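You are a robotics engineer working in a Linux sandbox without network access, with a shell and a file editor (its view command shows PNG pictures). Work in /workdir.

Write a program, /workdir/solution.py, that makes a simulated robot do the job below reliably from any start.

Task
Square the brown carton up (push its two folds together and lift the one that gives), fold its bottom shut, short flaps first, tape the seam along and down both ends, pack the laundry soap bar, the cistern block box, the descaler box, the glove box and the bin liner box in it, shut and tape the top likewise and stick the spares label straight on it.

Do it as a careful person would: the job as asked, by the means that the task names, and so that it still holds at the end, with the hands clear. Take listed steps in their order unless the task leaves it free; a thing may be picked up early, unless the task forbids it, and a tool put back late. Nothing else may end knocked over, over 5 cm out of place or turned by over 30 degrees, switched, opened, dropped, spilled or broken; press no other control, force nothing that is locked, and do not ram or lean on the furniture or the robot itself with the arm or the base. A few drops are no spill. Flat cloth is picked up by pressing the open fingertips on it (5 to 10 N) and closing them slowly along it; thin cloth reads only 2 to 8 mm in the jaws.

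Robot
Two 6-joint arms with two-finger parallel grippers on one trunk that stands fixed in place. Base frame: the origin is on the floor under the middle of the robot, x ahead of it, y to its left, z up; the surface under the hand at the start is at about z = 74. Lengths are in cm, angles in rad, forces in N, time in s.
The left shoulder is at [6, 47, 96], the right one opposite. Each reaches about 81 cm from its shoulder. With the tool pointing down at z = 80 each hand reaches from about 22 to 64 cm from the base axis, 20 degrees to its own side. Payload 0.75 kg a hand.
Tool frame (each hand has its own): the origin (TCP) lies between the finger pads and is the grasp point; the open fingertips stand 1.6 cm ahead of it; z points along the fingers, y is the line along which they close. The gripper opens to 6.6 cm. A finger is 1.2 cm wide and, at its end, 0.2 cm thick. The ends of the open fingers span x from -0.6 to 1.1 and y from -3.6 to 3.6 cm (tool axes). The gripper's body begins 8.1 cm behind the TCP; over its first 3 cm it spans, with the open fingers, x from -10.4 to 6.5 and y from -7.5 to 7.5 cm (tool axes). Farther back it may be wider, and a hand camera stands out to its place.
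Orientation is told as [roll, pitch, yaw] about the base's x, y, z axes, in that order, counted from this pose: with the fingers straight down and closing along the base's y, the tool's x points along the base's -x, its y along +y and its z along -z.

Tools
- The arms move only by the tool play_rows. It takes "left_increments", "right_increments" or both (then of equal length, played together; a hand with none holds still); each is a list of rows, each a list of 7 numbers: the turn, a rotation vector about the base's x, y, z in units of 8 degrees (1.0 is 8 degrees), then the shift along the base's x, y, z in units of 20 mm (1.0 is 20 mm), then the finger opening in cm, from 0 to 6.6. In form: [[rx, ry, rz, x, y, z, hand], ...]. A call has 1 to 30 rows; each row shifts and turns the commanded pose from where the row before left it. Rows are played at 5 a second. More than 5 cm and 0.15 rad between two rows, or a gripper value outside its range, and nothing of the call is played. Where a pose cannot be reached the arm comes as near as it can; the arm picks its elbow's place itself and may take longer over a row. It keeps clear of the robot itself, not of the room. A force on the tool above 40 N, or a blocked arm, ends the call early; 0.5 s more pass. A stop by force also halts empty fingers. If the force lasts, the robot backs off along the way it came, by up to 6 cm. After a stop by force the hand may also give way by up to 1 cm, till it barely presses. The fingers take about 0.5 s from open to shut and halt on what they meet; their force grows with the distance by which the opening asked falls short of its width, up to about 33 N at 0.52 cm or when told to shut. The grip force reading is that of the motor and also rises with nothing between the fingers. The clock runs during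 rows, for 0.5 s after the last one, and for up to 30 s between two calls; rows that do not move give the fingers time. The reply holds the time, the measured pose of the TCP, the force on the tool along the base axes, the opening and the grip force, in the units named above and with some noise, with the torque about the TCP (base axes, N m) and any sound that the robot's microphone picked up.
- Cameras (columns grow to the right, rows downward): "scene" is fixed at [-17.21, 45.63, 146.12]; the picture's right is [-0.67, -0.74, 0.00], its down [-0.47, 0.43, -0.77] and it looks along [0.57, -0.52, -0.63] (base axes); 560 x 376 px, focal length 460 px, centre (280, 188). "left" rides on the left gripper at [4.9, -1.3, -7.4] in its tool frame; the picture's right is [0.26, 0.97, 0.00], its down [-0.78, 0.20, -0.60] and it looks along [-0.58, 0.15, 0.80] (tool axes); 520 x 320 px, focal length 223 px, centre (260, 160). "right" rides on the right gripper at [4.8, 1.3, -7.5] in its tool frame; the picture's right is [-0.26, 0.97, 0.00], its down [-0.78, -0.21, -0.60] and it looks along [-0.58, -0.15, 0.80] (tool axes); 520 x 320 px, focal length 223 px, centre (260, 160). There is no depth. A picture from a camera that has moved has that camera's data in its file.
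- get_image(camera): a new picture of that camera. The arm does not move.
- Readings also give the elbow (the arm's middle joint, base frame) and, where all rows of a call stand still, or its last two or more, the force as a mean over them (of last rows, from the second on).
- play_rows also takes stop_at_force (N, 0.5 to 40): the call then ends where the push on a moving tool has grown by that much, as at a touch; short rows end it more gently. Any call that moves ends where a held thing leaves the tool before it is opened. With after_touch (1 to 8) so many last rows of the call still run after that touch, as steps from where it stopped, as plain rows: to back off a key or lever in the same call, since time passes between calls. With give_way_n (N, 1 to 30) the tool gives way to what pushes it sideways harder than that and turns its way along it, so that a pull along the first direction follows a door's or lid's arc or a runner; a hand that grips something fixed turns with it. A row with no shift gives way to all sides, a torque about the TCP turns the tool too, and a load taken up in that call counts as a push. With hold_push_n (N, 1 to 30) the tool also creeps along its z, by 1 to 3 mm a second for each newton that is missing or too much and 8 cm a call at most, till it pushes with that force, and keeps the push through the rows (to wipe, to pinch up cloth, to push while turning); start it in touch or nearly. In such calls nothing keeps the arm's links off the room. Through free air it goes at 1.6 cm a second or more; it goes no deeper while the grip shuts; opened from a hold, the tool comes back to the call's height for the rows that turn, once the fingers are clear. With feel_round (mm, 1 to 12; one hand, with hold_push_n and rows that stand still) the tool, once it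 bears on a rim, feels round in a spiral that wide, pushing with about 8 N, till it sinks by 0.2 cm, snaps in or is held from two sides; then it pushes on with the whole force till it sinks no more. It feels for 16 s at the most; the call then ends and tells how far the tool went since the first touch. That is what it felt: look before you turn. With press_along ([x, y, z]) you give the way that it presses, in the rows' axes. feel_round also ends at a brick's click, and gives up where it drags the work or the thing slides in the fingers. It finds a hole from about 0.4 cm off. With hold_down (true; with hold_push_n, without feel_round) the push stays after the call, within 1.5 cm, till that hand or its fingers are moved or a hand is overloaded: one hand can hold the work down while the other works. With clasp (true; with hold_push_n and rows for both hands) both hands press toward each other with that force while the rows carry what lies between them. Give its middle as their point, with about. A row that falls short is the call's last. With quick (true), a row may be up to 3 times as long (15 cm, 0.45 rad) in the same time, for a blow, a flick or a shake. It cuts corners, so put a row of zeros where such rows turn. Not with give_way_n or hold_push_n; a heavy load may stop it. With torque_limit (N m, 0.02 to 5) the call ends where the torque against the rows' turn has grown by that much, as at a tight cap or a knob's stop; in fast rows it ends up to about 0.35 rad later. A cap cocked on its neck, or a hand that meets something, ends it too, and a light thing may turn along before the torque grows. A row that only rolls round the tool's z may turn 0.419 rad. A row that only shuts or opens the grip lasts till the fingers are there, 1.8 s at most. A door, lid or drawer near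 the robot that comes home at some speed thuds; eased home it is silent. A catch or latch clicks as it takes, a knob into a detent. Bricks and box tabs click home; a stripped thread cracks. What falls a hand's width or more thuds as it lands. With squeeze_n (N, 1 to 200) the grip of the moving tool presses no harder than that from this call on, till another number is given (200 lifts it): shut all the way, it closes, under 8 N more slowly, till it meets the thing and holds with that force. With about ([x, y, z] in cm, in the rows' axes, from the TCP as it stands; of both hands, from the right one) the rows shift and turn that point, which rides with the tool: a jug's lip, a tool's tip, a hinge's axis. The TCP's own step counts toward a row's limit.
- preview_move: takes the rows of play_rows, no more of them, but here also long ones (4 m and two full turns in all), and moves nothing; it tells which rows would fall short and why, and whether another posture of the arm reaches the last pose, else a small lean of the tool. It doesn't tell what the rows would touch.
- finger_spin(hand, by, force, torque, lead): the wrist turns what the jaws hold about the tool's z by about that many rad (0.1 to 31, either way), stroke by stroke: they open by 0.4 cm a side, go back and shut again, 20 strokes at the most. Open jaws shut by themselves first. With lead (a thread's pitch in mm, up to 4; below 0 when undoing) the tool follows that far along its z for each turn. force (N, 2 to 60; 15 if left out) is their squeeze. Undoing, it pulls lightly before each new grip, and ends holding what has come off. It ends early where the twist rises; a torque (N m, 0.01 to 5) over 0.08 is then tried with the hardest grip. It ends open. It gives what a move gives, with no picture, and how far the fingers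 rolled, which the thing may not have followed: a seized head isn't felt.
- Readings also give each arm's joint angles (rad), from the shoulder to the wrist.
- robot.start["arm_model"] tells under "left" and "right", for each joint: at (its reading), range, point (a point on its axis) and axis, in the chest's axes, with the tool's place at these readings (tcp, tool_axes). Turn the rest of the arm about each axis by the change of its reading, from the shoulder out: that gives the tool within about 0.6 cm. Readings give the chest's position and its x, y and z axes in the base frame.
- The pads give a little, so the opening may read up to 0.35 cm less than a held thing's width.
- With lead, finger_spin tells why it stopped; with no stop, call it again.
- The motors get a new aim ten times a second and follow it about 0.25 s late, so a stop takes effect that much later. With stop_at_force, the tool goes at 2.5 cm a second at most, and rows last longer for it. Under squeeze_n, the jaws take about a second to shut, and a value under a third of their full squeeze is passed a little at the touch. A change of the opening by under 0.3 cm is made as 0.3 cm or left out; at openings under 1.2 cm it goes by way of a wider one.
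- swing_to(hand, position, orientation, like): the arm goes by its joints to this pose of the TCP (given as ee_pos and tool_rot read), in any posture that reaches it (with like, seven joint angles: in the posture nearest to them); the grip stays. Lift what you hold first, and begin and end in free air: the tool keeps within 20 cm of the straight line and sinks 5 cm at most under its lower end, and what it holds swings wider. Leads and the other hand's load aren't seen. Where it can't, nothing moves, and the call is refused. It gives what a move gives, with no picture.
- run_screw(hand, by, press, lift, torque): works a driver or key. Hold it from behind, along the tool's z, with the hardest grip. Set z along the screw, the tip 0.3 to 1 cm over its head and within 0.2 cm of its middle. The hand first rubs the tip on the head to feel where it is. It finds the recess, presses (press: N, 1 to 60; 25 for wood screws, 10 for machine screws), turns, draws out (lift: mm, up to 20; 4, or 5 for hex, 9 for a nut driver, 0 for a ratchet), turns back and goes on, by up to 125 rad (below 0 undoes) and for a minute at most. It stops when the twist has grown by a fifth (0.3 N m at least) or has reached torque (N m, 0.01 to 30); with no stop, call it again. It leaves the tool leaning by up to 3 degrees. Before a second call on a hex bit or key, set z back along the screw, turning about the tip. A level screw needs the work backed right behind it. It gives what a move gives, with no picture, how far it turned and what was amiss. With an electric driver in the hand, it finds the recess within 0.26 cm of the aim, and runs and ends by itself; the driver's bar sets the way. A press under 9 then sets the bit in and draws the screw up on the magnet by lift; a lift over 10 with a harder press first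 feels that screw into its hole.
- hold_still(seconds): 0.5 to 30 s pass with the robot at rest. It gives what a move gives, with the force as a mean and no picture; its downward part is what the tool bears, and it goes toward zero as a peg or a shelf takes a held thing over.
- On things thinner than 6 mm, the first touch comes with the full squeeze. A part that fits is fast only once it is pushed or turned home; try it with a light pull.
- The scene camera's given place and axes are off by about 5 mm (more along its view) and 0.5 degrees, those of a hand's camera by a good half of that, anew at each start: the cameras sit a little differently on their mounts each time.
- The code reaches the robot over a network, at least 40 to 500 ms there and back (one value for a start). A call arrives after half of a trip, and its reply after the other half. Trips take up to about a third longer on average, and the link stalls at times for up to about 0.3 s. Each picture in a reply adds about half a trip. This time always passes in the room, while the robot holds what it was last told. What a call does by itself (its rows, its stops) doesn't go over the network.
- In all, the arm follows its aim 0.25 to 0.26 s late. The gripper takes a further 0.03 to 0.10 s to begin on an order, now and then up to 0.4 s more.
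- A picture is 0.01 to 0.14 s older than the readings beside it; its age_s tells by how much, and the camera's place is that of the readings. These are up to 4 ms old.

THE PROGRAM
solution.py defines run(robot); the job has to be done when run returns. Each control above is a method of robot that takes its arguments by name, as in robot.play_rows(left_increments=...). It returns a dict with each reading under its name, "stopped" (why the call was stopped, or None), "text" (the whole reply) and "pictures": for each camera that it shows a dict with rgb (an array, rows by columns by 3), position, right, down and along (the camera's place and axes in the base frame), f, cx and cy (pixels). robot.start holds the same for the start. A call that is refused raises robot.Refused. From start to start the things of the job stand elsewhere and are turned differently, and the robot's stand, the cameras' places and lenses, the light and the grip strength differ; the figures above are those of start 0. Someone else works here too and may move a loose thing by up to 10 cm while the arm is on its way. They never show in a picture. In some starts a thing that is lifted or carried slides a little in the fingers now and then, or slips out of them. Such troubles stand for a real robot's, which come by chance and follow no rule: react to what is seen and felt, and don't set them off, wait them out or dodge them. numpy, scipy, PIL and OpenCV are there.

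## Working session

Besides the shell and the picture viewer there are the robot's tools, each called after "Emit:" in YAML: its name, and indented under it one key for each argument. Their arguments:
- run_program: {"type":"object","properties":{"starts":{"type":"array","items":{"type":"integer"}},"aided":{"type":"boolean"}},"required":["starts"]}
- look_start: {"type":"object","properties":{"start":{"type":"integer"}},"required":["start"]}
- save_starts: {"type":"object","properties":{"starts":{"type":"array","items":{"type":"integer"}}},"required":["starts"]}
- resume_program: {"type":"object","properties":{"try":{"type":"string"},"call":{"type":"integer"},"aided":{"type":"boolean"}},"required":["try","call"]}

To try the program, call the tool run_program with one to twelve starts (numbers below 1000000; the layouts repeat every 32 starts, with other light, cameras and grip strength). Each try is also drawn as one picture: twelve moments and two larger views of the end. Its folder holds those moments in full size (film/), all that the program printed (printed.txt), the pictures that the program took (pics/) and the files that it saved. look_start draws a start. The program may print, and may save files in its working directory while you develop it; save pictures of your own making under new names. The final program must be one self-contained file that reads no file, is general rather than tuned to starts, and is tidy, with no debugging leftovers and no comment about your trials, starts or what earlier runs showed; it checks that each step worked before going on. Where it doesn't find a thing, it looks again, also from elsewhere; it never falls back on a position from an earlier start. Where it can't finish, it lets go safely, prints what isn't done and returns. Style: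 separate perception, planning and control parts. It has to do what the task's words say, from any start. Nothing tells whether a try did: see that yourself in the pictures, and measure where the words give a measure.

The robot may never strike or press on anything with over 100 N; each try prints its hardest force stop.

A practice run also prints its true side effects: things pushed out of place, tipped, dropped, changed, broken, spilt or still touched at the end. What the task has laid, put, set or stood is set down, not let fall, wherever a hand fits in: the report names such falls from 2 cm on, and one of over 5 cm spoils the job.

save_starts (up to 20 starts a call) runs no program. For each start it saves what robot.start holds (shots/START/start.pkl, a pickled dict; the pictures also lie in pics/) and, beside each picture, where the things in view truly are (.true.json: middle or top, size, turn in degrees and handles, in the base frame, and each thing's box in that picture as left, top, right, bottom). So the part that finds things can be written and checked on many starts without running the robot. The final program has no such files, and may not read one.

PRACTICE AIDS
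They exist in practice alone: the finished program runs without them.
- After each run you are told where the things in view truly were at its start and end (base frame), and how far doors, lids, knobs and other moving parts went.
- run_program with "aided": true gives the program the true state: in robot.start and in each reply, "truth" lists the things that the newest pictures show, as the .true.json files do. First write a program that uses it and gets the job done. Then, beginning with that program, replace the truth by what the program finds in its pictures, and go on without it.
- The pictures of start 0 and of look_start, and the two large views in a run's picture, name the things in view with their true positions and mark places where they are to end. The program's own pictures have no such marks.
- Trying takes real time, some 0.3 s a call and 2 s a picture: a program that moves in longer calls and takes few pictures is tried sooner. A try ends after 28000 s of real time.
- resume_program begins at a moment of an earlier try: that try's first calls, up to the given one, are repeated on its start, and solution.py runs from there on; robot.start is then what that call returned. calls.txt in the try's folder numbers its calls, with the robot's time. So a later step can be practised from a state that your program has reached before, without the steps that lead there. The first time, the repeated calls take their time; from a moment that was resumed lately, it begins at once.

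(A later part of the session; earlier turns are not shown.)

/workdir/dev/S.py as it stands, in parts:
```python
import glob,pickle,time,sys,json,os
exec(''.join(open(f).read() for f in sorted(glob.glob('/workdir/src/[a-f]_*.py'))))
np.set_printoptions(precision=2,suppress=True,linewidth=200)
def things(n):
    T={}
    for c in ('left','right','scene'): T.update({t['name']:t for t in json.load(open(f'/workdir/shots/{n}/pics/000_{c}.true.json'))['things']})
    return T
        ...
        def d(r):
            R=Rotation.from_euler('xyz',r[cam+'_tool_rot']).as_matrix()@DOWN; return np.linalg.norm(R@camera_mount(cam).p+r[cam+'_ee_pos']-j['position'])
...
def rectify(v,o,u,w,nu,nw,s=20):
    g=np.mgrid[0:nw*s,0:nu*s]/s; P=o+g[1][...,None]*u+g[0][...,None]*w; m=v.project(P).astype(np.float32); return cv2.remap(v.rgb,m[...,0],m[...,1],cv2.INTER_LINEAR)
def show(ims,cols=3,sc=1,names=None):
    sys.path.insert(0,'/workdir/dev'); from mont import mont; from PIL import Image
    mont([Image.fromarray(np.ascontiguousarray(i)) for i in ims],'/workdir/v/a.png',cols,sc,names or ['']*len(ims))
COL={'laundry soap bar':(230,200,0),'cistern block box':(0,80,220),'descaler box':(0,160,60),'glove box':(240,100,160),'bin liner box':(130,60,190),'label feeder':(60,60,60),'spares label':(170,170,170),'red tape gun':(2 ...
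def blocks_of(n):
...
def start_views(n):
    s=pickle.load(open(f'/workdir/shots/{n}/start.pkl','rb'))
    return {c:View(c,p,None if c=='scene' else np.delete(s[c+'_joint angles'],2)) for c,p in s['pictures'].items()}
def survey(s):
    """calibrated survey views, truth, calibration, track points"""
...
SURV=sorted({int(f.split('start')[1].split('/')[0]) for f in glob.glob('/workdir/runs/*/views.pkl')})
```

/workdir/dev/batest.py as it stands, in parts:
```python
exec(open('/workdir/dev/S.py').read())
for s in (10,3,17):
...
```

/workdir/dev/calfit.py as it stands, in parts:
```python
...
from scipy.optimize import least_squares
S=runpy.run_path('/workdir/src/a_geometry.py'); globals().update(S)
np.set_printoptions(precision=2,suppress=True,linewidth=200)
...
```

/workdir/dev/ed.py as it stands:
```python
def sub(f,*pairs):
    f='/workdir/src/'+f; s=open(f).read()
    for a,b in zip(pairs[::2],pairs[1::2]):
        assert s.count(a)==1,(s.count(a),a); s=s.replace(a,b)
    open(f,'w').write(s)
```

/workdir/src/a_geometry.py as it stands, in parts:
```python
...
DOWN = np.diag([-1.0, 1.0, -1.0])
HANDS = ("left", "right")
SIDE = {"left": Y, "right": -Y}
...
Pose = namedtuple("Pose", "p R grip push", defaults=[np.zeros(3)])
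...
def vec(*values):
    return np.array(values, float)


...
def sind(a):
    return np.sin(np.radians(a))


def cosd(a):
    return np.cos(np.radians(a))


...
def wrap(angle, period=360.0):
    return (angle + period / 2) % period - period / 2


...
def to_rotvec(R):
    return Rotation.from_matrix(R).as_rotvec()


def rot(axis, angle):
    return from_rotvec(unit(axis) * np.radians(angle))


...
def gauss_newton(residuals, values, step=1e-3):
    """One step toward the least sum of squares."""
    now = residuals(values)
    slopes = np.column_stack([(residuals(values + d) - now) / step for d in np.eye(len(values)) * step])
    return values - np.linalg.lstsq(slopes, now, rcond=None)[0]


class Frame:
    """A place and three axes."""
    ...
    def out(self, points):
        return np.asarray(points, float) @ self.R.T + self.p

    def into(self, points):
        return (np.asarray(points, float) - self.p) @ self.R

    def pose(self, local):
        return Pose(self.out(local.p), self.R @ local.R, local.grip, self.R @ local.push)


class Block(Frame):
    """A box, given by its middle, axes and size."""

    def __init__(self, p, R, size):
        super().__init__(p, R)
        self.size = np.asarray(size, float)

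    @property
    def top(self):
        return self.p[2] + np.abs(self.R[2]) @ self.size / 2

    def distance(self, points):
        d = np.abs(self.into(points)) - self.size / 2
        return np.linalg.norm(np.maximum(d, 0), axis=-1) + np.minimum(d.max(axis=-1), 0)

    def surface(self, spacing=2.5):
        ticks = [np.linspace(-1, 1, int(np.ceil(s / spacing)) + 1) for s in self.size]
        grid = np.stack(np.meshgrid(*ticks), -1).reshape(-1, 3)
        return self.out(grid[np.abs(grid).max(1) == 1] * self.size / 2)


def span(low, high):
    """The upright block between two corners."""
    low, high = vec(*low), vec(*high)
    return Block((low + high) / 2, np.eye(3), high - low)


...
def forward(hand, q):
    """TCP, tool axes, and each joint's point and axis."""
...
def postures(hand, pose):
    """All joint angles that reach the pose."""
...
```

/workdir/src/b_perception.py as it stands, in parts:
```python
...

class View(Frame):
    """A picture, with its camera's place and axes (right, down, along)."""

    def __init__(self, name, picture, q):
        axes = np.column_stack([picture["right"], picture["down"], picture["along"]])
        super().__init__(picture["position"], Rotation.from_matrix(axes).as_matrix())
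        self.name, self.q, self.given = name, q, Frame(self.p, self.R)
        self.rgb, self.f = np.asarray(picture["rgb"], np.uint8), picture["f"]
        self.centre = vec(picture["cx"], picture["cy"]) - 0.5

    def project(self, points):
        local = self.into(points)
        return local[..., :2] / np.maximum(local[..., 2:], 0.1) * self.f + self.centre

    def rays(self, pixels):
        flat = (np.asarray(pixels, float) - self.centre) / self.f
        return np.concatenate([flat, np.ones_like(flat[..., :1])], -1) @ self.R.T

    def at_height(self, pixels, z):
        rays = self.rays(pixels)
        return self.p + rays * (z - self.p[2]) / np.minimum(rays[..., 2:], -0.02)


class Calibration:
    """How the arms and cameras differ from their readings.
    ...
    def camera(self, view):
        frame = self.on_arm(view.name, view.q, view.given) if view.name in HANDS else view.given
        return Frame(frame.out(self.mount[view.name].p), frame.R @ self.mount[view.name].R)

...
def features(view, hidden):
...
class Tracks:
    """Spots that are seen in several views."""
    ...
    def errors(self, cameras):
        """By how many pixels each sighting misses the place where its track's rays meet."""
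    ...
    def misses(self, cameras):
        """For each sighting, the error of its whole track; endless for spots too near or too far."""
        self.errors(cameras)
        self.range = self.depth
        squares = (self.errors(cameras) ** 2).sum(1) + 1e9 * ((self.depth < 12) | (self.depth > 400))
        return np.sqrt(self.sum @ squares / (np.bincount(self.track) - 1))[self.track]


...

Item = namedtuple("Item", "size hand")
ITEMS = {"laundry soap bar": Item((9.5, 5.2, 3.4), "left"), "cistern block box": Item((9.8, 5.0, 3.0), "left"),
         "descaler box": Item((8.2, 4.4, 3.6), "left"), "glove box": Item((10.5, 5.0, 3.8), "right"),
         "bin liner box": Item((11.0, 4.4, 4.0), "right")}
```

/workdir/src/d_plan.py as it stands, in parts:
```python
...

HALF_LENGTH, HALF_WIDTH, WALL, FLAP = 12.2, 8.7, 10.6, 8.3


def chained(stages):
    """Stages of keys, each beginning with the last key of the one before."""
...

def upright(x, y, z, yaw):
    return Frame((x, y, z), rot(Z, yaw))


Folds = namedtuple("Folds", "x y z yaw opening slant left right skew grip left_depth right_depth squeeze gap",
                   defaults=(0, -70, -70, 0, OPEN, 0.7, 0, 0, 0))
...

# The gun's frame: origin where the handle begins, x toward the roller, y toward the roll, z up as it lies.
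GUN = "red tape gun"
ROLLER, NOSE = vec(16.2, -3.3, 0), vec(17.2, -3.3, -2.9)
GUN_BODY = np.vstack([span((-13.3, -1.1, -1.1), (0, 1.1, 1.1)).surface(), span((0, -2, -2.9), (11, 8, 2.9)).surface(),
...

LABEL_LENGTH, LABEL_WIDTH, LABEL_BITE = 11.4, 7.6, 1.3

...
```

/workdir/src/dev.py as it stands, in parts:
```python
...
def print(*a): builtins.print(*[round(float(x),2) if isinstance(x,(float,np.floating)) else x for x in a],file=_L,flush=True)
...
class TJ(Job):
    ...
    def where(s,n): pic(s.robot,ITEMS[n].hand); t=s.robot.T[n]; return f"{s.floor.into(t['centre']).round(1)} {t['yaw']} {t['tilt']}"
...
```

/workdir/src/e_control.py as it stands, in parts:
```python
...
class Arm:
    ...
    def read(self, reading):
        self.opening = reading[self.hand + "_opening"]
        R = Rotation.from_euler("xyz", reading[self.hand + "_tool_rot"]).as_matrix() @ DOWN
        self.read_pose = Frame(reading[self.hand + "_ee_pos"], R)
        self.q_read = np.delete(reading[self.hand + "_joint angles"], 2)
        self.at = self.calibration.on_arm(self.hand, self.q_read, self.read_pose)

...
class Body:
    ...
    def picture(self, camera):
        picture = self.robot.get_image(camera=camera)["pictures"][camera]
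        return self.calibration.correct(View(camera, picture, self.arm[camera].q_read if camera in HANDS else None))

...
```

View /workdir/v/a.png

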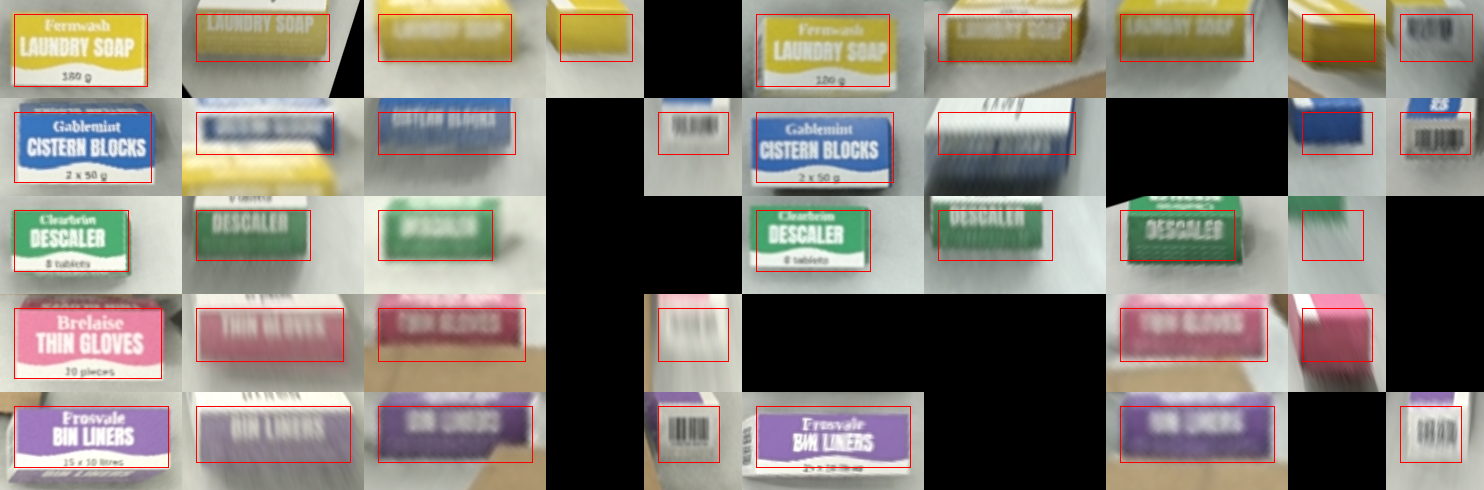

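```bash
cd /workdir && cat > dev/lens.py <<'E'
exec(open('/workdir/dev/S.py').read())
for s in map(int,sys.argv[1:]):
    V,T,C,pts=survey(s); found=[features(v,v.hidden) for v in V]
    tr=Tracks(V,found,0.008,True); flat0=tr.flat.copy(); cam=np.array([('left','right','scene').index(v.name) for v in V])[tr.owner]
    n=np.count_nonzero(Calibration.SPREAD)
    tab=np.array([np.r_[C.mount[k].p,to_rotvec(C.mount[k].R),C.foot.get(k,np.zeros(3)),C.offset.get(k,np.zeros(6))] for k in ('left','right','scene')]); v0=(tab/np.where(Calibration.SPREAD>0,Calibration.SPREAD,1))[Calibration.SPREAD>0]
    def cams(v):
        c=Calibration(v[:n]); e=v[n:].reshape(3,4)*(0.02,0.03,0.01,0.01); E=e[cam]; r2=(flat0**2).sum(1,keepdims=True); tr.flat=flat0*(1+E[:,:1]+E[:,1:2]*r2)+E[:,2:]
        return [c.camera(x) for x in V]
    v=np.r_[v0,np.zeros(12)]; m0=np.median(tr.misses(cams(v)))
    for tol in (1.5,1,1,.8,.8):
        miss=tr.misses(cams(v)); sc=(1/(1+(miss/tol)**2)/tol)[:,None]
        v=gauss_newton(lambda v:np.r_[(tr.errors(cams(v))*sc).ravel(),v],v)
    print(s,round(m0,2),round(np.median(tr.misses(cams(v))),2),(v[n:].reshape(3,4)*(2,3,1,1)).round(1).tolist(),[round(x.f) for x in (V[1],V[-1],V[0])])
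E
python3 dev/lens.py 29 31 25 & python3 dev/lens.py 13 5 16; wait
```

```text
13 0.7 0.7 [[-0.0, -0.0, 0.0, 0.1], [-0.0, 0.2, 0.1, 0.1], [0.4, -0.2, -0.7, -0.3]] [223, 223, 516]
5 0.67 0.66 [[0.1, 0.1, 0.2, 0.0], [0.1, 0.2, -0.0, 0.2], [-0.1, 0.5, -0.1, 0.3]] [223, 223, 412]
16 0.6 0.58 [[-0.2, -0.2, 0.2, -0.0], [0.2, -0.0, 0.0, 0.3], [-0.7, -1.8, 0.1, 0.3]] [223, 223, 486]
29 0.79 0.79 [[0.3, 0.2, -0.3, 0.2], [-0.2, -0.2, -0.2, -0.3], [-0.4, -0.2, -0.1, 0.1]] [223, 223, 516]
31 1.3 1.31 [[-0.1, -0.1, 0.1, -0.1], [0.1, 0.1, 0.1, 0.4], [0.4, -0.3, -0.0, -0.1]] [223, 223, 501]
25 0.97 0.97 [[0.2, 0.2, -0.1, 0.1], [-0.1, -0.0, 0.0, 0.3], [0.3, 0.4, 0.7, 0.3]] [223, 223, 435]
```

```bash
cd /workdir && cat > dev/lens.py <<'E'
exec(open('/workdir/dev/S.py').read())
def lever(h,q):
    p,R,pts,ax=forward(h,q); c=p-12*R[:,2]; t=-np.cross(ax,c-pts)[:,2]; t[5]=-np.cross(ax[5],R[:,0])[2]; return t/(1,40,30,8,8,1)
for s in map(int,sys.argv[1:]):
    V,T,C,pts=survey(s); found=[features(v,v.hidden) for v in V]
    tr=Tracks(V,found,0.012,True)
    n=np.count_nonzero(Calibration.SPREAD)
    tab=np.array([np.r_[C.mount[k].p,to_rotvec(C.mount[k].R),C.foot.get(k,np.zeros(3)),C.offset.get(k,np.zeros(6))] for k in ('left','right','scene')]); v0=(tab/np.where(Calibration.SPREAD>0,Calibration.SPREAD,1))[Calibration.SPREAD>0]
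    prev={h:postures(h,Pose(vec(30,0,104)+46*SIDE[h],DOWN,0))[0] for h in HANDS}
    for x in V[1:]:
        x.t=lever(x.name,x.q); x.d=np.sign(x.q-prev[x.name]); prev[x.name]=x.q
    for tag,basis in (('lin',lambda x:[x.t]),('sgn',lambda x:[np.tanh(x.t*10)]),('dir',lambda x:[x.d]),('all',lambda x:[x.t,np.tanh(x.t*10),x.d*(1-np.tanh(x.t*10)**2)])):
        m=len(basis(V[1]))
        def cams(v):
            c=Calibration(v[:n]); e=dict(zip(HANDS,v[n:].reshape(2,m,6)*0.008)); o=dict(c.offset); out=[c.camera(V[0])]
            for x in V[1:]: c.offset[x.name]=o[x.name]+(e[x.name]*basis(x)).sum(0); out.append(c.camera(x))
            return out
        v=np.r_[v0,np.zeros(12*m)]; m0=np.median(tr.misses(cams(v)))
        for tol in (2,1,1,.8):
            miss=tr.misses(cams(v)); sc=(1/(1+(miss/tol)**2)/tol)[:,None]
            v=gauss_newton(lambda v:np.r_[(tr.errors(cams(v))*sc).ravel(),v],v)
        print(s,tag,round(m0,2),round(np.median(tr.misses(cams(v))),2),*np.degrees(v[n:].reshape(2*m,6)*.008))
E
export OMP_NUM_THREADS=1 OPENBLAS_NUM_THREADS=1; python3 dev/lens.py 29 31 > /tmp/a & python3 dev/lens.py 25 13 >/tmp/b; wait; cat /tmp/a /tmp/b
```

```text
29 lin 1.04 1.04 [-0.   -0.03 -0.1  -0.16 -0.   -0.02] [-0.   -0.03 -0.14  0.16  0.15 -0.05]
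29 sgn 1.04 1.05 [-0.    0.12 -0.05 -0.05 -0.01 -0.01] [-0.    0.08 -0.05  0.07  0.03  0.01]
29 dir 1.04 1.05 [-0.03  0.   -0.02  0.01 -0.02 -0.04] [ 0.03  0.01 -0.   -0.02  0.   -0.01]
29 all 1.04 1.06 [ 0.   -0.02 -0.18 -0.12  0.16 -0.11] [ 0.    0.24 -0.03 -0.03 -0.03  0.06] [-0.04 -0.   -0.   -0.02 -0.11 -0.08] [-0.   -0.04 -0.06  0.08  0.07 -0.08] [ 0.    0.13 -0.02  0.05  0.01  0.03] [ 0.01 -0.   -0.    0.02  0.    0.07]
31 lin 1.65 1.66 [-0.   -0.04  0.15  0.07 -0.    0.02] [ 0.    0.05  0.04 -0.16 -0.15 -0.  ]
31 sgn 1.65 1.66 [-0.    0.04 -0.3   0.04  0.    0.01] [ 0.   -0.05  0.   -0.07 -0.05 -0.01]
31 dir 1.65 1.65 [ 0.02 -0.01 -0.02 -0.01  0.01  0.01] [-0.01  0.02  0.03  0.01  0.01 -0.01]
31 all 1.65 1.66 [-0.   -0.1   0.21  0.03  0.04  0.07] [-0.    0.07 -0.38  0.05 -0.02 -0.03] [ 0.04 -0.   -0.    0.04  0.18  0.03] [-0.    0.04  0.06 -0.07 -0.06 -0.03] [-0.   -0.08 -0.02 -0.04 -0.03  0.01] [-0.    0.    0.   -0.01 -0.06  0.  ]
25 lin 1.5 1.5 [-0.   -0.02 -0.08 -0.07  0.04  0.02] [ 0.    0.05 -0.03 -0.06 -0.04 -0.01]
25 sgn 1.5 1.49 [-0.    0.05 -0.26 -0.01 -0.01  0.01] [ 0.   -0.12  0.12 -0.01 -0.   -0.02]
25 dir 1.5 1.48 [-0.02  0.   -0.02 -0.01 -0.03 -0.  ] [-0.01  0.04  0.05 -0.    0.01 -0.  ]
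25 all 1.5 1.52 [-0.   -0.08 -0.19 -0.04  0.37  0.03] [ 0.    0.1  -0.18 -0.03 -0.08  0.01] [ 0.    0.   -0.   -0.04  0.16 -0.07] [ 0.    0.13  0.09 -0.03  0.08  0.04] [-0.   -0.32  0.13 -0.02 -0.01 -0.05] [-0.01  0.    0.   -0.06 -0.1  -0.01]
13 lin 0.88 0.89 [ 0.    0.05 -0.1   0.01  0.01 -0.  ] [-0.   -0.03 -0.11 -0.04 -0.04 -0.01]
13 sgn 0.88 0.88 [-0.   -0.06 -0.02  0.02  0.01 -0.01] [ 0.   -0.05 -0.1   0.02 -0.    0.  ]
13 dir 0.88 0.88 [-0.    0.01  0.   -0.   -0.01 -0.  ] [-0.01 -0.01 -0.01 -0.01 -0.01 -0.  ]
13 all 0.88 0.89 [ 0.    0.06 -0.16 -0.04 -0.09  0.  ] [-0.   -0.17  0.08  0.01  0.04 -0.  ] [ 0.    0.    0.   -0.    0.01  0.02] [ 0.    0.03 -0.11 -0.14 -0.05 -0.2 ] [ 0.   -0.12 -0.04  0.04  0.01  0.08] [-0.01  0.    0.   -0.03  0.   -0.08]
```

```bash
cd /workdir && cat > /tmp/col.py <<'E'
exec(open('/workdir/dev/S.py').read())
def samp(v,P,im):
    px=v.project(P).round().astype(int); ok=(px>=0).all(1)&(px<im.shape[1::-1]).all(1)&(v.into(P)[:,2]>5); return im[px[ok,1],px[ok,0]]
G=np.stack(np.meshgrid(np.arange(24,56.),np.arange(-64,56.),[74.]),-1).reshape(-1,3)
def white(V):
    c=np.vstack([samp(v,G,v.rgb) for v in V]); return np.median(c[c.min(1)>=np.percentile(c.min(1),60)],0)
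A={}
def add(V,T):
    w=white(V)
    for v in V:
        hsv=cv2.cvtColor((cv2.GaussianBlur(v.rgb,(0,0),.7)/w).astype(np.float32),cv2.COLOR_RGB2HSV)
        g=np.random.default_rng(0).uniform(-1,1,(300,3))
        P={n:Block(T[n]['centre'],rot(Z,T[n]['yaw']),T[n]['size']).out((g*(.45,.3,0)+(0,.15,.5))*T[n]['size']) for n in ITEMS}
        t=T['brown carton inside']; P['card']=Frame(vec(*t['top'][:2],75),rot(Z,t['yaw'])).out(g*(18,11,0)+(8.5,4.8,0))
        t=T['spares label']; P['teal']=Frame(t['centre'],rot(Z,t['yaw'])).out(g*(3.4,.8,0)+(0,4.5,0))
        if 'red tape gun' in T:
            t=T['red tape gun']; R=rot(Z,t['yaw']); F=Frame(t['handles'][0]+R@vec(7.25,0,0),R); P['red']=F.out(g*(5,.7,0)+(-6.5,0,1.1)); P['roll']=F.out(np.c_[4*np.cos(g[:,0]*3.14)+6,4*np.sin(g[:,0]*3.14)+3.2,0*g[:,0]+2.4])
        for n,p in P.items():
            c=samp(v,p,hsv)
            if len(c)<280 or np.mean((c[:,2]<.45)&(c[:,1]<.3))>.05: continue
            c=c[c[:,1]>np.percentile(c[:,1],50)]; c[:,0]=wrap(c[:,0]-(0 if n in('red','glove box') else 180))+(0 if n in('red','glove box') else 180); A.setdefault(n,[]).append(np.median(c,0))
        if getattr(v,'hidden',None) is not None:
            c=hsv[ndimage.binary_erosion(v.hidden,iterations=7)]; A.setdefault('finger95',[]).append(np.percentile(np.c_[c[:,1]*c[:,2],c[:,1:]],97,0))
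    A.setdefault('white',[]).append(w)
for s in SURV:
    V,T,C,pts=survey(s)
    for c in ('left','right','scene'): add([v for v in V if v.name==c],T)
for n in range(32): add([start_views(n)['scene']],things(n))
for n,a in A.items(): print(n,len(a),*np.percentile(a,[0,3,50,97,100],0).T)
E
python3 /tmp/col.py
```

```text
laundry soap bar 113 [ 44.3   46.16  50.27  59.85 218.37] [0.14 0.25 0.48 0.68 0.73] [0.57 0.95 1.09 1.26 1.28]
cistern block box 101 [209.61 215.22 218.77 222.86 224.05] [0.03 0.22 0.45 0.69 0.71] [0.77 0.84 0.95 1.22 1.94]
descaler box 98 [132.94 139.86 145.11 161.79 235.87] [0.03 0.07 0.34 0.56 0.59] [0.65 0.69 0.84 1.07 1.24]
teal 99 [187.24 187.72 191.8  197.28 199.66] [0.09 0.12 0.26 0.46 0.51] [0.62 0.66 0.84 1.04 1.07]
finger95 219 [0.02 0.02 0.03 0.06 0.07] [0.07 0.08 0.13 0.26 0.31] [0.25 0.29 0.34 0.45 0.51]
glove box 85 [-135.28  -36.84  -23.89  -17.99  -17.26] [0.11 0.17 0.33 0.43 0.44] [0.73 0.99 1.13 1.26 1.51]
card 68 [33.04 33.63 34.69 36.51 37.13] [0.32 0.33 0.36 0.38 0.39] [0.68 0.76 0.84 0.92 0.97]
bin liner box 108 [253.72 261.47 266.69 271.26 285.35] [0.11 0.16 0.37 0.44 0.45] [0.58 0.76 0.86 1.02 1.65]
roll 53 [10.58 11.85 23.74 34.33 35.12] [0.48 0.5  0.59 0.72 0.73] [0.6  0.69 0.82 0.96 1.35]
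red 39 [-2.98  1.15  3.29  4.32  4.8 ] [0.27 0.32 0.59 0.67 0.69] [0.66 0.68 0.82 1.02 1.13]
white 65 [100.   154.76 185.   242.04 255.  ] [ 98.   158.52 188.   252.08 255.  ] [ 77.   145.76 178.   237.24 241.  ]
```

```bash
cd /workdir && python3 - <<'E'
exec(open('/workdir/dev/S.py').read())
ims=[];nm=[]
for s,k,z in ((5,1,2.4),(5,1,0),(13,0,2.4),(31,0,1.1)):
    V,T,C,pts=survey(s); v=[v for v in V if v.name=='right'][k]
    t=T['red tape gun']; R=rot(Z,t['yaw']); F=Frame(t['handles'][0]+R@vec(7.25,0,0),R)
    im=rectify(v,F.out((-15,10,z)),R[:,0],-R[:,1],35,17,20)
    for x in range(0,700,100): im[:,x]=(0,0,255)
    for y in range(0,340,100): im[y]=(0,0,255)
    ims.append(im); nm.append(f'{s} z={z} cam {F.into(v.p).round(0)}')
show(ims,2,1,nm)
for s in SURV:
    V,T,C,pts=survey(s); print(s,T.get('carton leaflet',{}).get('centre'),T.get('carton leaflet',{}).get('yaw'),T['red tape gun']['handles'],T['red tape gun']['yaw'])
E
```

```text
3 [71.5, -7.7, 87.3] -83.0 [[39.5, -53.2, 76.9]] -9.0
5 [78.0, -5.5, 87.3] -102.0 [[38.8, -44.9, 76.9]] -2.0
8 [74.7, -22.0, 87.3] -88.0 [[34.2, -61.1, 76.9]] 4.0
10 [72.2, -28.6, 87.3] -99.0 [[35.0, -62.3, 76.9]] 2.0
13 [81.6, -4.4, 87.3] -82.0 [[48.9, -46.7, 76.9]] -20.0
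16 [80.7, -29.6, 87.3] -96.0 [[46.3, -63.2, 76.9]] 4.0
17 [75.5, -18.8, 87.3] -72.0 [[33.0, -53.3, 76.9]] 0.0
20 [75.8, -1.2, 87.3] -92.0 [[33.2, -49.4, 76.9]] -8.0
25 [73.4, -16.0, 87.3] -90.0 [[31.6, -56.7, 76.9]] 2.0
29 [71.0, -17.3, 87.3] -91.0 [[40.2, -63.4, 76.9]] 21.0
31 None None [[29.2, -66.6, 76.9]] 9.0
```

View /workdir/v/a.png

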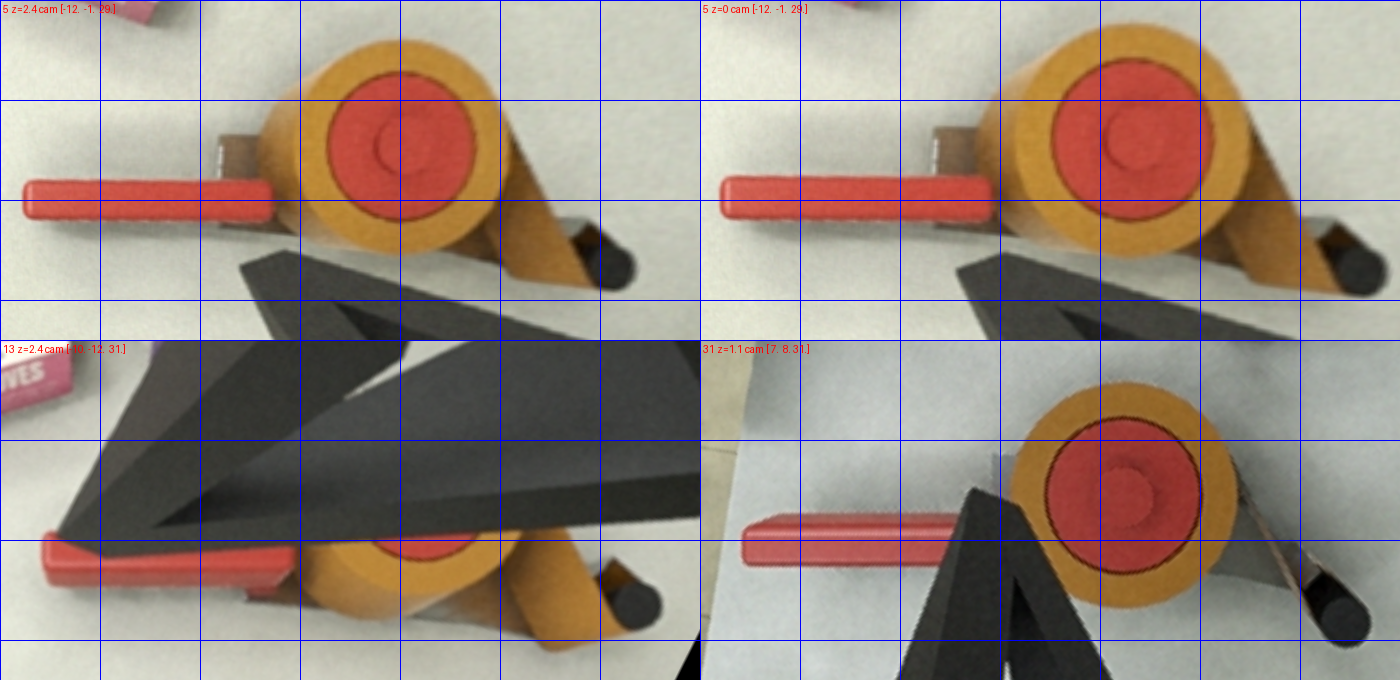

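```bash
cd /workdir && python3 - <<'E'
exec(open('/workdir/dev/S.py').read())
for s in SURV:
    V,T,C,pts=survey(s); t=T.get('carton leaflet')
    if not t: continue
    P=upright(*t['centre'][:2],74,t['yaw']+90).into(pts); a=(pts[:,2]>77)&(pts[:,2]<102)&(pts[:,0]>50)&(pts[:,0]<95)&(abs(pts[:,1])<65); P=P[a]
    m=(abs(P[:,0])<11)&(abs(P[:,1])<22); c=np.polyfit(P[m,2],P[m,0],1)
    for tol in (3,1.5,.8,.5): m=(abs(np.polyval(c,P[:,2])-P[:,0])<tol); c=np.polyfit(P[m,2],P[m,0],1)
    print(s,a.sum(),m.sum(),c,np.percentile(P[m,1],[0,2,98,100]),np.percentile(P[m,2],[2,98]))
V,T,C,pts=survey(13); t=T['spares label']; F=upright(*t['centre'],t['yaw']+90); ims=[]
for v in [v for v in V if v.name=='left'][2:6]:
    im=rectify(v,F.out((10,8,0)),-F.R[:,1],-F.R[:,0],16,18,20); cv2.rectangle(im,(160-76,200-114),(160+76,200+114),(255,0,0)); ims.append(im)
V,T,C,pts=survey(8); t=T['spares label']; F=upright(*t['centre'],t['yaw']+90)
for v in [v for v in V if v.name=='left'][4:5]:
    im=rectify(v,F.out((10,8,0)),-F.R[:,1],-F.R[:,0],16,18,20); cv2.rectangle(im,(160-76,200-114),(160+76,200+114),(255,0,0)); ims.append(im)
show(ims,5,1)
E
```

```text
3 954 586 [  0.58 -10.25] [-20.85 -16.11  19.51  20.98] [ 3.84 25.7 ]
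5 557 330 [  0.58 -10.61] [-47.58 -18.07  18.74  21.21] [ 3.72 25.99]
8 1160 537 [ 0.58 -9.77] [-19.36 -14.25  19.43  21.82] [ 3.69 25.82]
10 695 553 [  0.57 -10.18] [-21.25 -12.03  19.77  20.87] [ 3.81 26.06]
13 1065 419 [ 0.58 -9.75] [-20.14 -17.05  19.85  35.26] [ 3.87 26.27]
16 769 324 [ 0.58 -9.87] [-19.92 -14.47  19.06  20.43] [ 3.96 26.36]
17 441 369 [  0.58 -10.05] [-20.47 -15.02  19.77  21.1 ] [ 3.87 26.36]
20 955 489 [ 0.57 -9.85] [-29.96 -17.16  20.12  21.41] [ 4.3  26.43]
25 852 605 [ 0.57 -9.64] [-19.11 -15.84  19.5   21.2 ] [ 3.9  25.85]
29 1074 680 [ 0.59 -9.82] [-20.03 -16.05  19.21  39.2 ] [ 4.   25.74]
```

View /workdir/v/a.png

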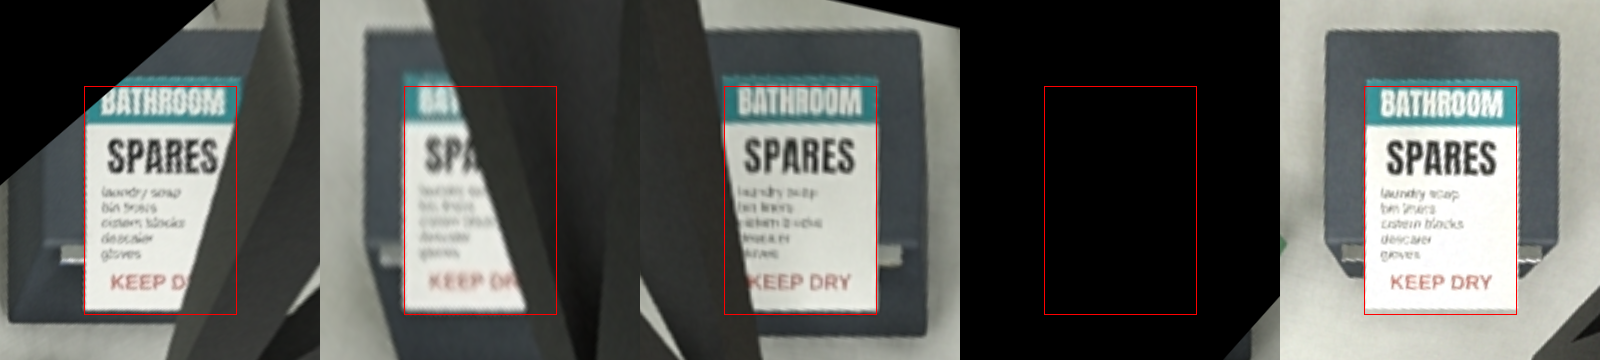

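```bash
cd /workdir && PYTHONPATH=dev python3 - <<'E'
from ed import sub
sub('b_perception.py','''        self.centre = vec(picture["cx"], picture["cy"]) - 0.5
''','''        self.centre = vec(picture["cx"], picture["cy"]) - 0.5
        self.hsv, self.known = None, {}
''','''    def at_height(self, pixels, z):
        rays = self.rays(pixels)
        return self.p + rays * (z - self.p[2]) / np.minimum(rays[..., 2:], -0.02)
''','''    def sample(self, image, points):
        """An image's values at a grid of points; zero outside the picture."""
        pixels = np.where(self.into(points)[..., 2:] > 2, self.project(points), -9).astype(np.float32)
        return cv2.remap(image, pixels, None, cv2.INTER_LINEAR)

    def balance(self, white):
        self.hsv = cv2.cvtColor((cv2.GaussianBlur(self.rgb, (0, 0), 0.8) / white).astype(np.float32), cv2.COLOR_RGB2HSV)
        return self

    def evidence(self, colour):
        """For each pixel: 1 if it has the colour, 0 if the black robot may hide it, else below 0."""
        if colour not in self.known:
            hue, saturation, light = cv2.split(self.hsv)
            has = (np.abs(wrap(hue - colour.hue)) <= colour.spread) & (saturation >= colour.saturation)
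            dark = (light < 0.55) & (saturation * light < 0.12)
            self.known[colour] = np.where(dark, 0, np.where(has, 1, -AGAINST)).astype(np.float32)
        return self.known[colour]

    def covered(self, colour, outlines):
        """The evidence in the pixels that convex outlines cover."""
        hulls = [self.project(points) for points in outlines if self.into(points)[:, 2].min() > 1]
        if not hulls:
            return np.zeros(0)
        corners = np.vstack(hulls)
        low, high = (np.clip(ends, 0, self.rgb.shape[1::-1]).astype(int) for ends in (corners.min(0), corners.max(0) + 2))
        if (low >= high).any():
            return np.zeros(0)
        canvas = np.zeros((high - low)[::-1], np.uint8)
        for hull in hulls:
            cv2.fillConvexPoly(canvas, cv2.convexHull(np.int32(16 * (hull - low))), 1, shift=4)
        return self.evidence(colour)[low[1]:high[1], low[0]:high[0]][canvas.view(bool)]
''','''class View(Frame):''','''Colour = namedtuple("Colour", "hue spread saturation")
AGAINST = 0.6


class View(Frame):''')
s=open('src/b_perception.py').read(); s=s[:s.index('Item = namedtuple')].rstrip()+'\n'; open('src/b_perception.py','w').write(s)
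sub('d_plan.py','''HALF_LENGTH, HALF_WIDTH, WALL, FLAP = 12.2, 8.7, 10.6, 8.3


''','','''def upright(x, y, z, yaw):
    return Frame((x, y, z), rot(Z, yaw))


''','','''# The gun's frame: origin where the handle begins, x toward the roller, y toward the roll, z up as it lies.
GUN = "red tape gun"
''','','LABEL_LENGTH, LABEL_WIDTH, LABEL_BITE = 11.4, 7.6, 1.3','LABEL_BITE = 1.3')
sub('a_geometry.py','''class Block(Frame):''','''def upright(x, y, z, yaw):
    return Frame((x, y, z), rot(Z, yaw))


class Block(Frame):''','''    def pose(self, local):''','''    def frame(self, local):
        return Frame(self.out(local.p), self.R @ local.R)

    def pose(self, local):''')
E
cat > src/b_things.py <<'E'


# ======================================================================
# Perception: things, found by laying their coloured shapes over the pictures
# ======================================================================

TABLE = 74.0
CARD, TAPE, RED = Colour(34, 11, 0.2), Colour(32, 14, 0.5), Colour(2, 12, 0.25)
TEAL, LIT = Colour(190, 16, 0.13), Colour(0, 180, 0)

Item = namedtuple("Item", "size hand colour")
ITEMS = {"laundry soap bar": Item((9.5, 5.2, 3.4), "left", Colour(54, 11, 0.25)),
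         "cistern block box": Item((9.8, 5.0, 3.0), "left", Colour(220, 16, 0.22)),
         "descaler box": Item((8.2, 4.4, 3.6), "left", Colour(145, 25, 0.17)),
         "glove box": Item((10.5, 5.0, 3.8), "right", Colour(332, 18, 0.15)),
         "bin liner box": Item((11.0, 4.4, 4.0), "right", Colour(268, 22, 0.15))}
CARTON, GUN, LABEL, FEEDER, LEAFLET = "carton", "tape gun", "label", "label feeder", "leaflet"
HALF_LENGTH, HALF_WIDTH, WALL, FLAP = 12.2, 8.7, 10.6, 8.3
FLAT_SIZE = vec(41.4, WALL + 2 * FLAP, 1.2)
LABEL_LENGTH, LABEL_WIDTH, FEEDER_HEIGHT = 11.4, 7.6, 7.5


def corners(low, high):
    return np.unique(list(product(*zip(low, high))), axis=0).astype(float)


def grid(frame, xs, ys):
    return frame.out(np.stack(np.meshgrid(xs, ys, [0.0], indexing="ij"), -1)[:, :, 0])


def table_colour(views):
    """What the grey table looks like to one camera."""
    points = grid(upright(0, 0, TABLE, 0), np.arange(24, 56), np.arange(-64, 56))
    seen = np.vstack([view.sample(view.rgb, points).reshape(-1, 3) for view in views])
    seen = seen[seen.min(1) > 0]
    return np.median(seen[seen.min(1) >= np.percentile(seen.min(1), 60)], axis=0)


class Fit:
    """A shape laid over some views. shape(eye, *values) gives, by colour, the convex outlines seen from the eye."""

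    def __init__(self, shape, views, values):
        self.shape, self.views, self.values = shape, views, vec(*values)
        self.pixels = np.concatenate([view.covered(*part) for view in views for part in shape(view.p, *values).items()])
        self.score = self.pixels.sum()

    @property
    def support(self):
        """The share of the shape's visible pixels that have its colour; low if hardly any are visible."""
        return np.count_nonzero(self.pixels > 0) / (np.count_nonzero(self.pixels) + 100)

    def refined(self, steps, halvings=4):
        best, steps = self, vec(*steps)
        for size in 0.5 ** np.arange(halvings + 1):
            before = None
            while best is not before:
                before = best
                for step in np.diag(size * steps)[steps > 0]:
                    trials = (Fit(self.shape, self.views, best.values + way * step) for way in (1, -1))
                    best = next((trial for trial in trials if trial.score > best.score), best)
        return best


def best_fit(shape, views, guesses, steps, keep=4):
    def score(fit):
        return fit.score
    rough = sorted((Fit(shape, views, guess) for guess in guesses), key=score)[-keep:]
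    return max((fit.refined(steps, 1) for fit in rough), key=score).refined(vec(*steps) / 4, 2)


def patches(views, colour, height, width, count=2):
    """Where the views agree on a patch of some colour and width at some height over the table."""
    points = grid(upright(0, 0, TABLE + height, 0), np.arange(12, 84, 0.5), np.arange(-84, 72, 0.5))
    votes = np.array([view.sample(view.evidence(colour), points) for view in views])
    share = np.maximum(votes.sum(0), 0) / (np.abs(votes).sum(0) + 2)
    strength = ndimage.gaussian_filter(share, 0.7 * width) - ndimage.gaussian_filter(share, 2 * width)
    peaks = strength == ndimage.maximum_filter(strength, 9)
    return points[peaks][np.argsort(-strength[peaks])[:count], :2]


def item_shape(item, eye, x, y, yaw):
    """A small box is coloured but for a band along its top and one of its ends."""
    half, frame = vec(*item.size) / 2, upright(x, y, TABLE + item.size[2] / 2, yaw)
    faces = [(Z, (-1, -0.45, 1), (1, 1, 1)), (X, (1, -1, -1), (1, 1, 1)),
             (Y, (-1, 1, -1), (1, 1, 1)), (-Y, (-1, -1, -1), (1, -1, 1))]
    return {item.colour: [frame.out(half * list(product(*zip(low, high)))) for normal, low, high in faces
                          if frame.into(eye) / half @ normal > 1]}


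def find_item(name, views):
    item = ITEMS[name]
    guesses = [(*place, yaw) for place in patches(views, item.colour, item.size[2], 5) for yaw in range(0, 360, 30)]
    fit = best_fit(partial(item_shape, item), views, guesses, (1, 1, 8))
    x, y, yaw = fit.values
    DEBUG.append(fit)
    return Block((x, y, TABLE + item.size[2] / 2), rot(Z, yaw), item.size) if fit.support > 0.5 else None


def find_flat(views):
    """The flat carton's frame on the table. Its x points from the fold with the short wall on top to the other one."""
    outline = corners(FLAT_SIZE * (-0.5, -0.5, 0), FLAT_SIZE * (0.5, 0.5, 0.85))
    guesses = [(*place, yaw) for place in patches(views, CARD, 1, 25, 1) for yaw in range(0, 180, 15)]
    fit = best_fit(lambda eye, x, y, yaw: {CARD: [upright(x, y, TABLE, yaw).out(outline)]}, views, guesses, (1, 1, 3), 2)
    x, y, yaw = fit.values
    DEBUG.append(fit)

    def slits(frame):
        """How much darker than its surroundings the card is where the slits between the flaps would be."""
        points = grid(frame, np.arange(-6.5, -0.4, 0.1), np.r_[-12:-6, 7:13]) + 1.3 * Z
        lines = np.hstack([view.sample(view.hsv[..., 2], points)[:, view.sample(view.evidence(CARD), points[::60]).min(0) > 0]
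                           for view in views])
        return np.sum(1 - lines.min(0) / np.median(lines, axis=0)) / (lines.shape[1] + 1)
    DEBUG.append([slits(upright(x, y, TABLE, yaw + turn)) for turn in (0, 180)])
    return max((upright(x, y, TABLE, yaw + turn) for turn in (0, 180)), key=slits) if fit.support > 0.85 else None


# The gun's frame: origin where the handle begins, x toward the roller, y toward the roll, z up as it lies.
GUN_HEIGHT, HUB = 2.9, vec(5.5, 2.8, 2.5)
CIRCLE = np.array([(cosd(a), sind(a), 0) for a in range(0, 360, 20)])
HANDLE = corners((-13.5, -0.9, -1.2), (-0.9, 0.9, 1.2))


def gun_shape(eye, gun):
    return {RED: [gun.out(HANDLE), gun.out(HUB + 3.7 * CIRCLE)]}


def find_gun(views):
    def lying(x, y, yaw):
        return upright(x, y, TABLE + GUN_HEIGHT, yaw)
    guesses = [(*place - (rot(Z, yaw) @ HUB)[:2], yaw) for place in patches(views, RED, GUN_HEIGHT + HUB[2], 7)
               for yaw in range(0, 360, 8)]
    fit = best_fit(lambda eye, *values: gun_shape(eye, lying(*values)), views, guesses, (0.8, 0.8, 4))
    DEBUG.append(fit)
    return lying(*fit.values) if fit.support > 0.75 else None


def label_shape(eye, label):
    """The label's x points to its teal end."""
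    end, side = LABEL_LENGTH / 2, LABEL_WIDTH / 2
    return {TEAL: [label.out(corners((end - 2.3, -side, 0), (end, side, 0)))],
            LIT: [label.out(corners((3 - end, -side, 0), (end - 2.3, side, 0)))]}


def find_label(views, height):
    def lying(x, y, yaw):
        return upright(*vec(x, y, TABLE + height) - rot(Z, yaw) @ X * (LABEL_LENGTH / 2 - 1.15), yaw)
    guesses = [(*place, yaw) for place in patches(views, TEAL, height, 3) for yaw in range(-75, 76, 15)]
    fit = best_fit(lambda eye, *values: label_shape(eye, lying(*values)), views, guesses, (0.8, 0.8, 4))
    DEBUG.append(fit)
    band = Fit(lambda eye: {TEAL: label_shape(eye, lying(*fit.values))[TEAL]}, views, ())
    DEBUG.append(band)
    return lying(*fit.values) if band.support > 0.3 else None


def find_leaflet(spots):
    """The leaning sheet on which most of the spots beyond the things lie, as a thick block."""
    spots = spots[span((50, -70, TABLE + 3), (98, 40, TABLE + 30)).distance(spots) < 0]

    def on_sheet(R):
        depths = spots @ R[:, 0]
        counts, edges = np.histogram(depths, np.arange(-60, 120, 0.5))
        return spots[np.abs(depths - edges[np.convolve(counts, (1, 1)).argmax()]) < 0.5] @ R
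    R = max((rot(Z, yaw) @ rot(Y, lean) for yaw in range(-40, 41) for lean in range(20, 41, 2)), key=lambda R: len(on_sheet(R)))
    if len(on_sheet(R)) < 40:
        return None
    low, high = np.percentile(on_sheet(R), (1.5, 98.5), axis=0) + ((0, -7, -6), (10, 3, 1))
    return Block(R @ (low + high) / 2, R, high - low)
DEBUG=[]
E
sed -i 's/\[a-f\]_\*.py/[a-f]*_*.py/' dev/S.py
cat >> dev/S.py <<'E'
def balanced(V):
    W={c:table_colour([v for v in V if v.name==c]) for c in {v.name for v in V}}
    return [v.balance(W[v.name]) for v in V]
def true_frames(T):
    F={n:Block(T[n]['centre'],rot(Z,T[n]['yaw']),T[n]['size']) for n in ITEMS}
    t=T['brown carton inside']; R=rot(Z,t['yaw']); F['flat']=Frame(vec(*t['top'][:2],74)+R@vec(8.5,4.8,0),R)
    t=T['red tape gun']; R=rot(Z,t['yaw']); F['gun']=Frame(t['handles'][0]+R@vec(7.25,0,0),R)
    t=T['spares label']; F['label']=upright(*t['centre'],t['yaw']+90); return F
E
cat > dev/ptest.py <<'E'
exec(open('/workdir/dev/S.py').read())
for s in (list(map(int,sys.argv[1:])) or SURV):
    V,T,C,pts=survey(s); V=balanced(V); F=true_frames(T); G={}; S={}; t0=time.time()
    for n in ITEMS: G[n]=find_item(n,V); S[n]=DEBUG[-1].support
    G['flat']=find_flat(V); S['flat']=DEBUG[-2].support; sl=DEBUG[-1]
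    G['gun']=find_gun(V); S['gun']=DEBUG[-1].support
    G['label']=find_label(V,7.5); S['label']=DEBUG[-1].support
    L=find_leaflet(pts); d={n:(G[n].p-F[n].p) for n in G if G[n]}; m=np.median(list(d.values()),0)
    print(s,f't={time.time()-t0:.0f}',m[:2],vec(*sl),round(L.yaw-90),L.p.round(),'|',' '.join(n[:3]+(f"({e[0]:.1f},{e[1]:.1f},{wrap(G[n].yaw-F[n].yaw):.0f})" if G[n] and (e:=(d[n]-m)@F[n].R) is not None else '(-)')+f"{S[n]*100:.0f}" for n in G).replace('0.','.').replace('-.0','.0'))
E
export OMP_NUM_THREADS=1 OPENBLAS_NUM_THREADS=1; python3 dev/ptest.py 3 5 8 10 13 16 > /tmp/a & python3 dev/ptest.py 17 20 25 29 31 >/tmp/b; wait; cat /tmp/a /tmp/b
```

```text
3 t=3 [-0.48 -0.11] [0.04 0.46] -82 [73. -8. 84.] | lau(.0,-.1,0)68 cis(-.1,.0,0)70 des(-)42 glo(.2,.1,0)63 bin(-.2,-.1,0)69 fla(.1,-.1,1)97 gun(.7,.1,0)93 lab(.0,.0,0)75
5 t=4 [-0.43  0.04] [0.03 0.35] -102 [79. -7. 84.] | lau(.1,1.2,179)56 cis(.0,.1,0)66 des(.4,1.2,178)56 glo(-.2,1.4,179)60 bin(-.2,.0,0)69 fla(.0,-.2,1)96 gun(.1,-.1,-1)92 lab(.0,.0,0)77
8 t=4 [ 0.38 -0.19] [0.03 0.39] -88 [ 76. -22.  84.] | lau(-.1,.1,0)66 cis(.1,1.6,-171)51 des(-)0 glo(.2,-.1,-0)70 bin(.0,.0,-0)73 fla(.0,.4,-2)90 gun(.0,-.1,-1)95 lab(-)10
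10 t=4 [-0.2   0.05] [0.03 0.38] -98 [ 74. -27.  84.] | lau(.1,1.6,-180)52 cis(-.1,.0,1)67 des(-)47 glo(.0,1.2,-179)65 bin(.0,.0,0)76 fla(.1,.0,1)97 gun(.2,.1,-1)93 lab(1.1,.1,23)73
13 t=4 [ 0.29 -0.24] [0.03 0.4 ] -82 [84. -5. 84.] | lau(.0,-.2,-0)73 cis(.0,.0,0)64 des(.1,1.0,180)56 glo(-.1,.1,-0)69 bin(-.1,.0,-0)64 fla(.0,.0,1)97 gun(.3,.0,0)95 lab(1.1,.3,24)70
16 t=4 [ 0.16 -0.47] [0.02 0.38] -97 [ 83. -30.  84.] | lau(-11.6,-48.3,-16)79 cis(-.3,.0,-0)73 des(-)47 glo(-.3,-.2,-1)62 bin(-.3,-.2,-0)59 fla(-1.4,-.2,3)94 gun(-.1,-.1,-1)92 lab(.9,-.1,-21)61
17 t=3 [ 0.24 -0.04] [0.02 0.31] -72 [ 77. -18.  84.] | lau(-.2,.1,2)67 cis(-.1,1.4,-178)57 des(-.3,1.6,-175)50 glo(-.1,.0,0)56 bin(.0,.0,0)70 fla(.1,.1,1)98 gun(.3,-.1,0)93 lab(1.1,.1,-24)73
20 t=4 [ 0.58 -0.01] [0.04 0.4 ] -93 [78. -3. 85.] | lau(-.3,-.1,0)73 cis(-)46 des(-)27 glo(-.2,.0,0)67 bin(.2,-.1,-1)68 fla(.4,.1,2)98 gun(.2,-.1,-1)94 lab(.0,.1,0)64
25 t=4 [0.42 0.03] [0.04 0.53] -89 [ 75. -16.  84.] | lau(.0,-.1,0)75 cis(.0,-.2,0)59 des(.1,-.1,1)55 glo(-.2,1.3,-179)64 bin(.0,.0,0)70 fla(-.2,.1,-1)97 gun(.0,.0,-1)95 lab(.0,.0,-0)70
29 t=4 [ 0.35 -0.48] [0.03 0.41] -92 [ 73. -18.  84.] | lau(.0,.0,0)73 cis(-)0 des(-.1,-.2,0)69 glo(-.2,.0,0)64 bin(-.2,.0,0)74 fla(.2,.2,2)97 gun(.1,.1,-0)94 lab(-)0
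31 t=4 [ 0.64 -0.05] [0.03 0.45] -87 [ 79. -18.  84.] | lau(.1,-.3,-0)74 cis(.0,.0,0)67 des(.2,-.1,-0)70 glo(.2,.3,180)57 bin(-.1,-.1,-1)74 fla(.2,-.1,-1)97 gun(.1,-.1,0)95 lab(.0,.0,-0)69
```

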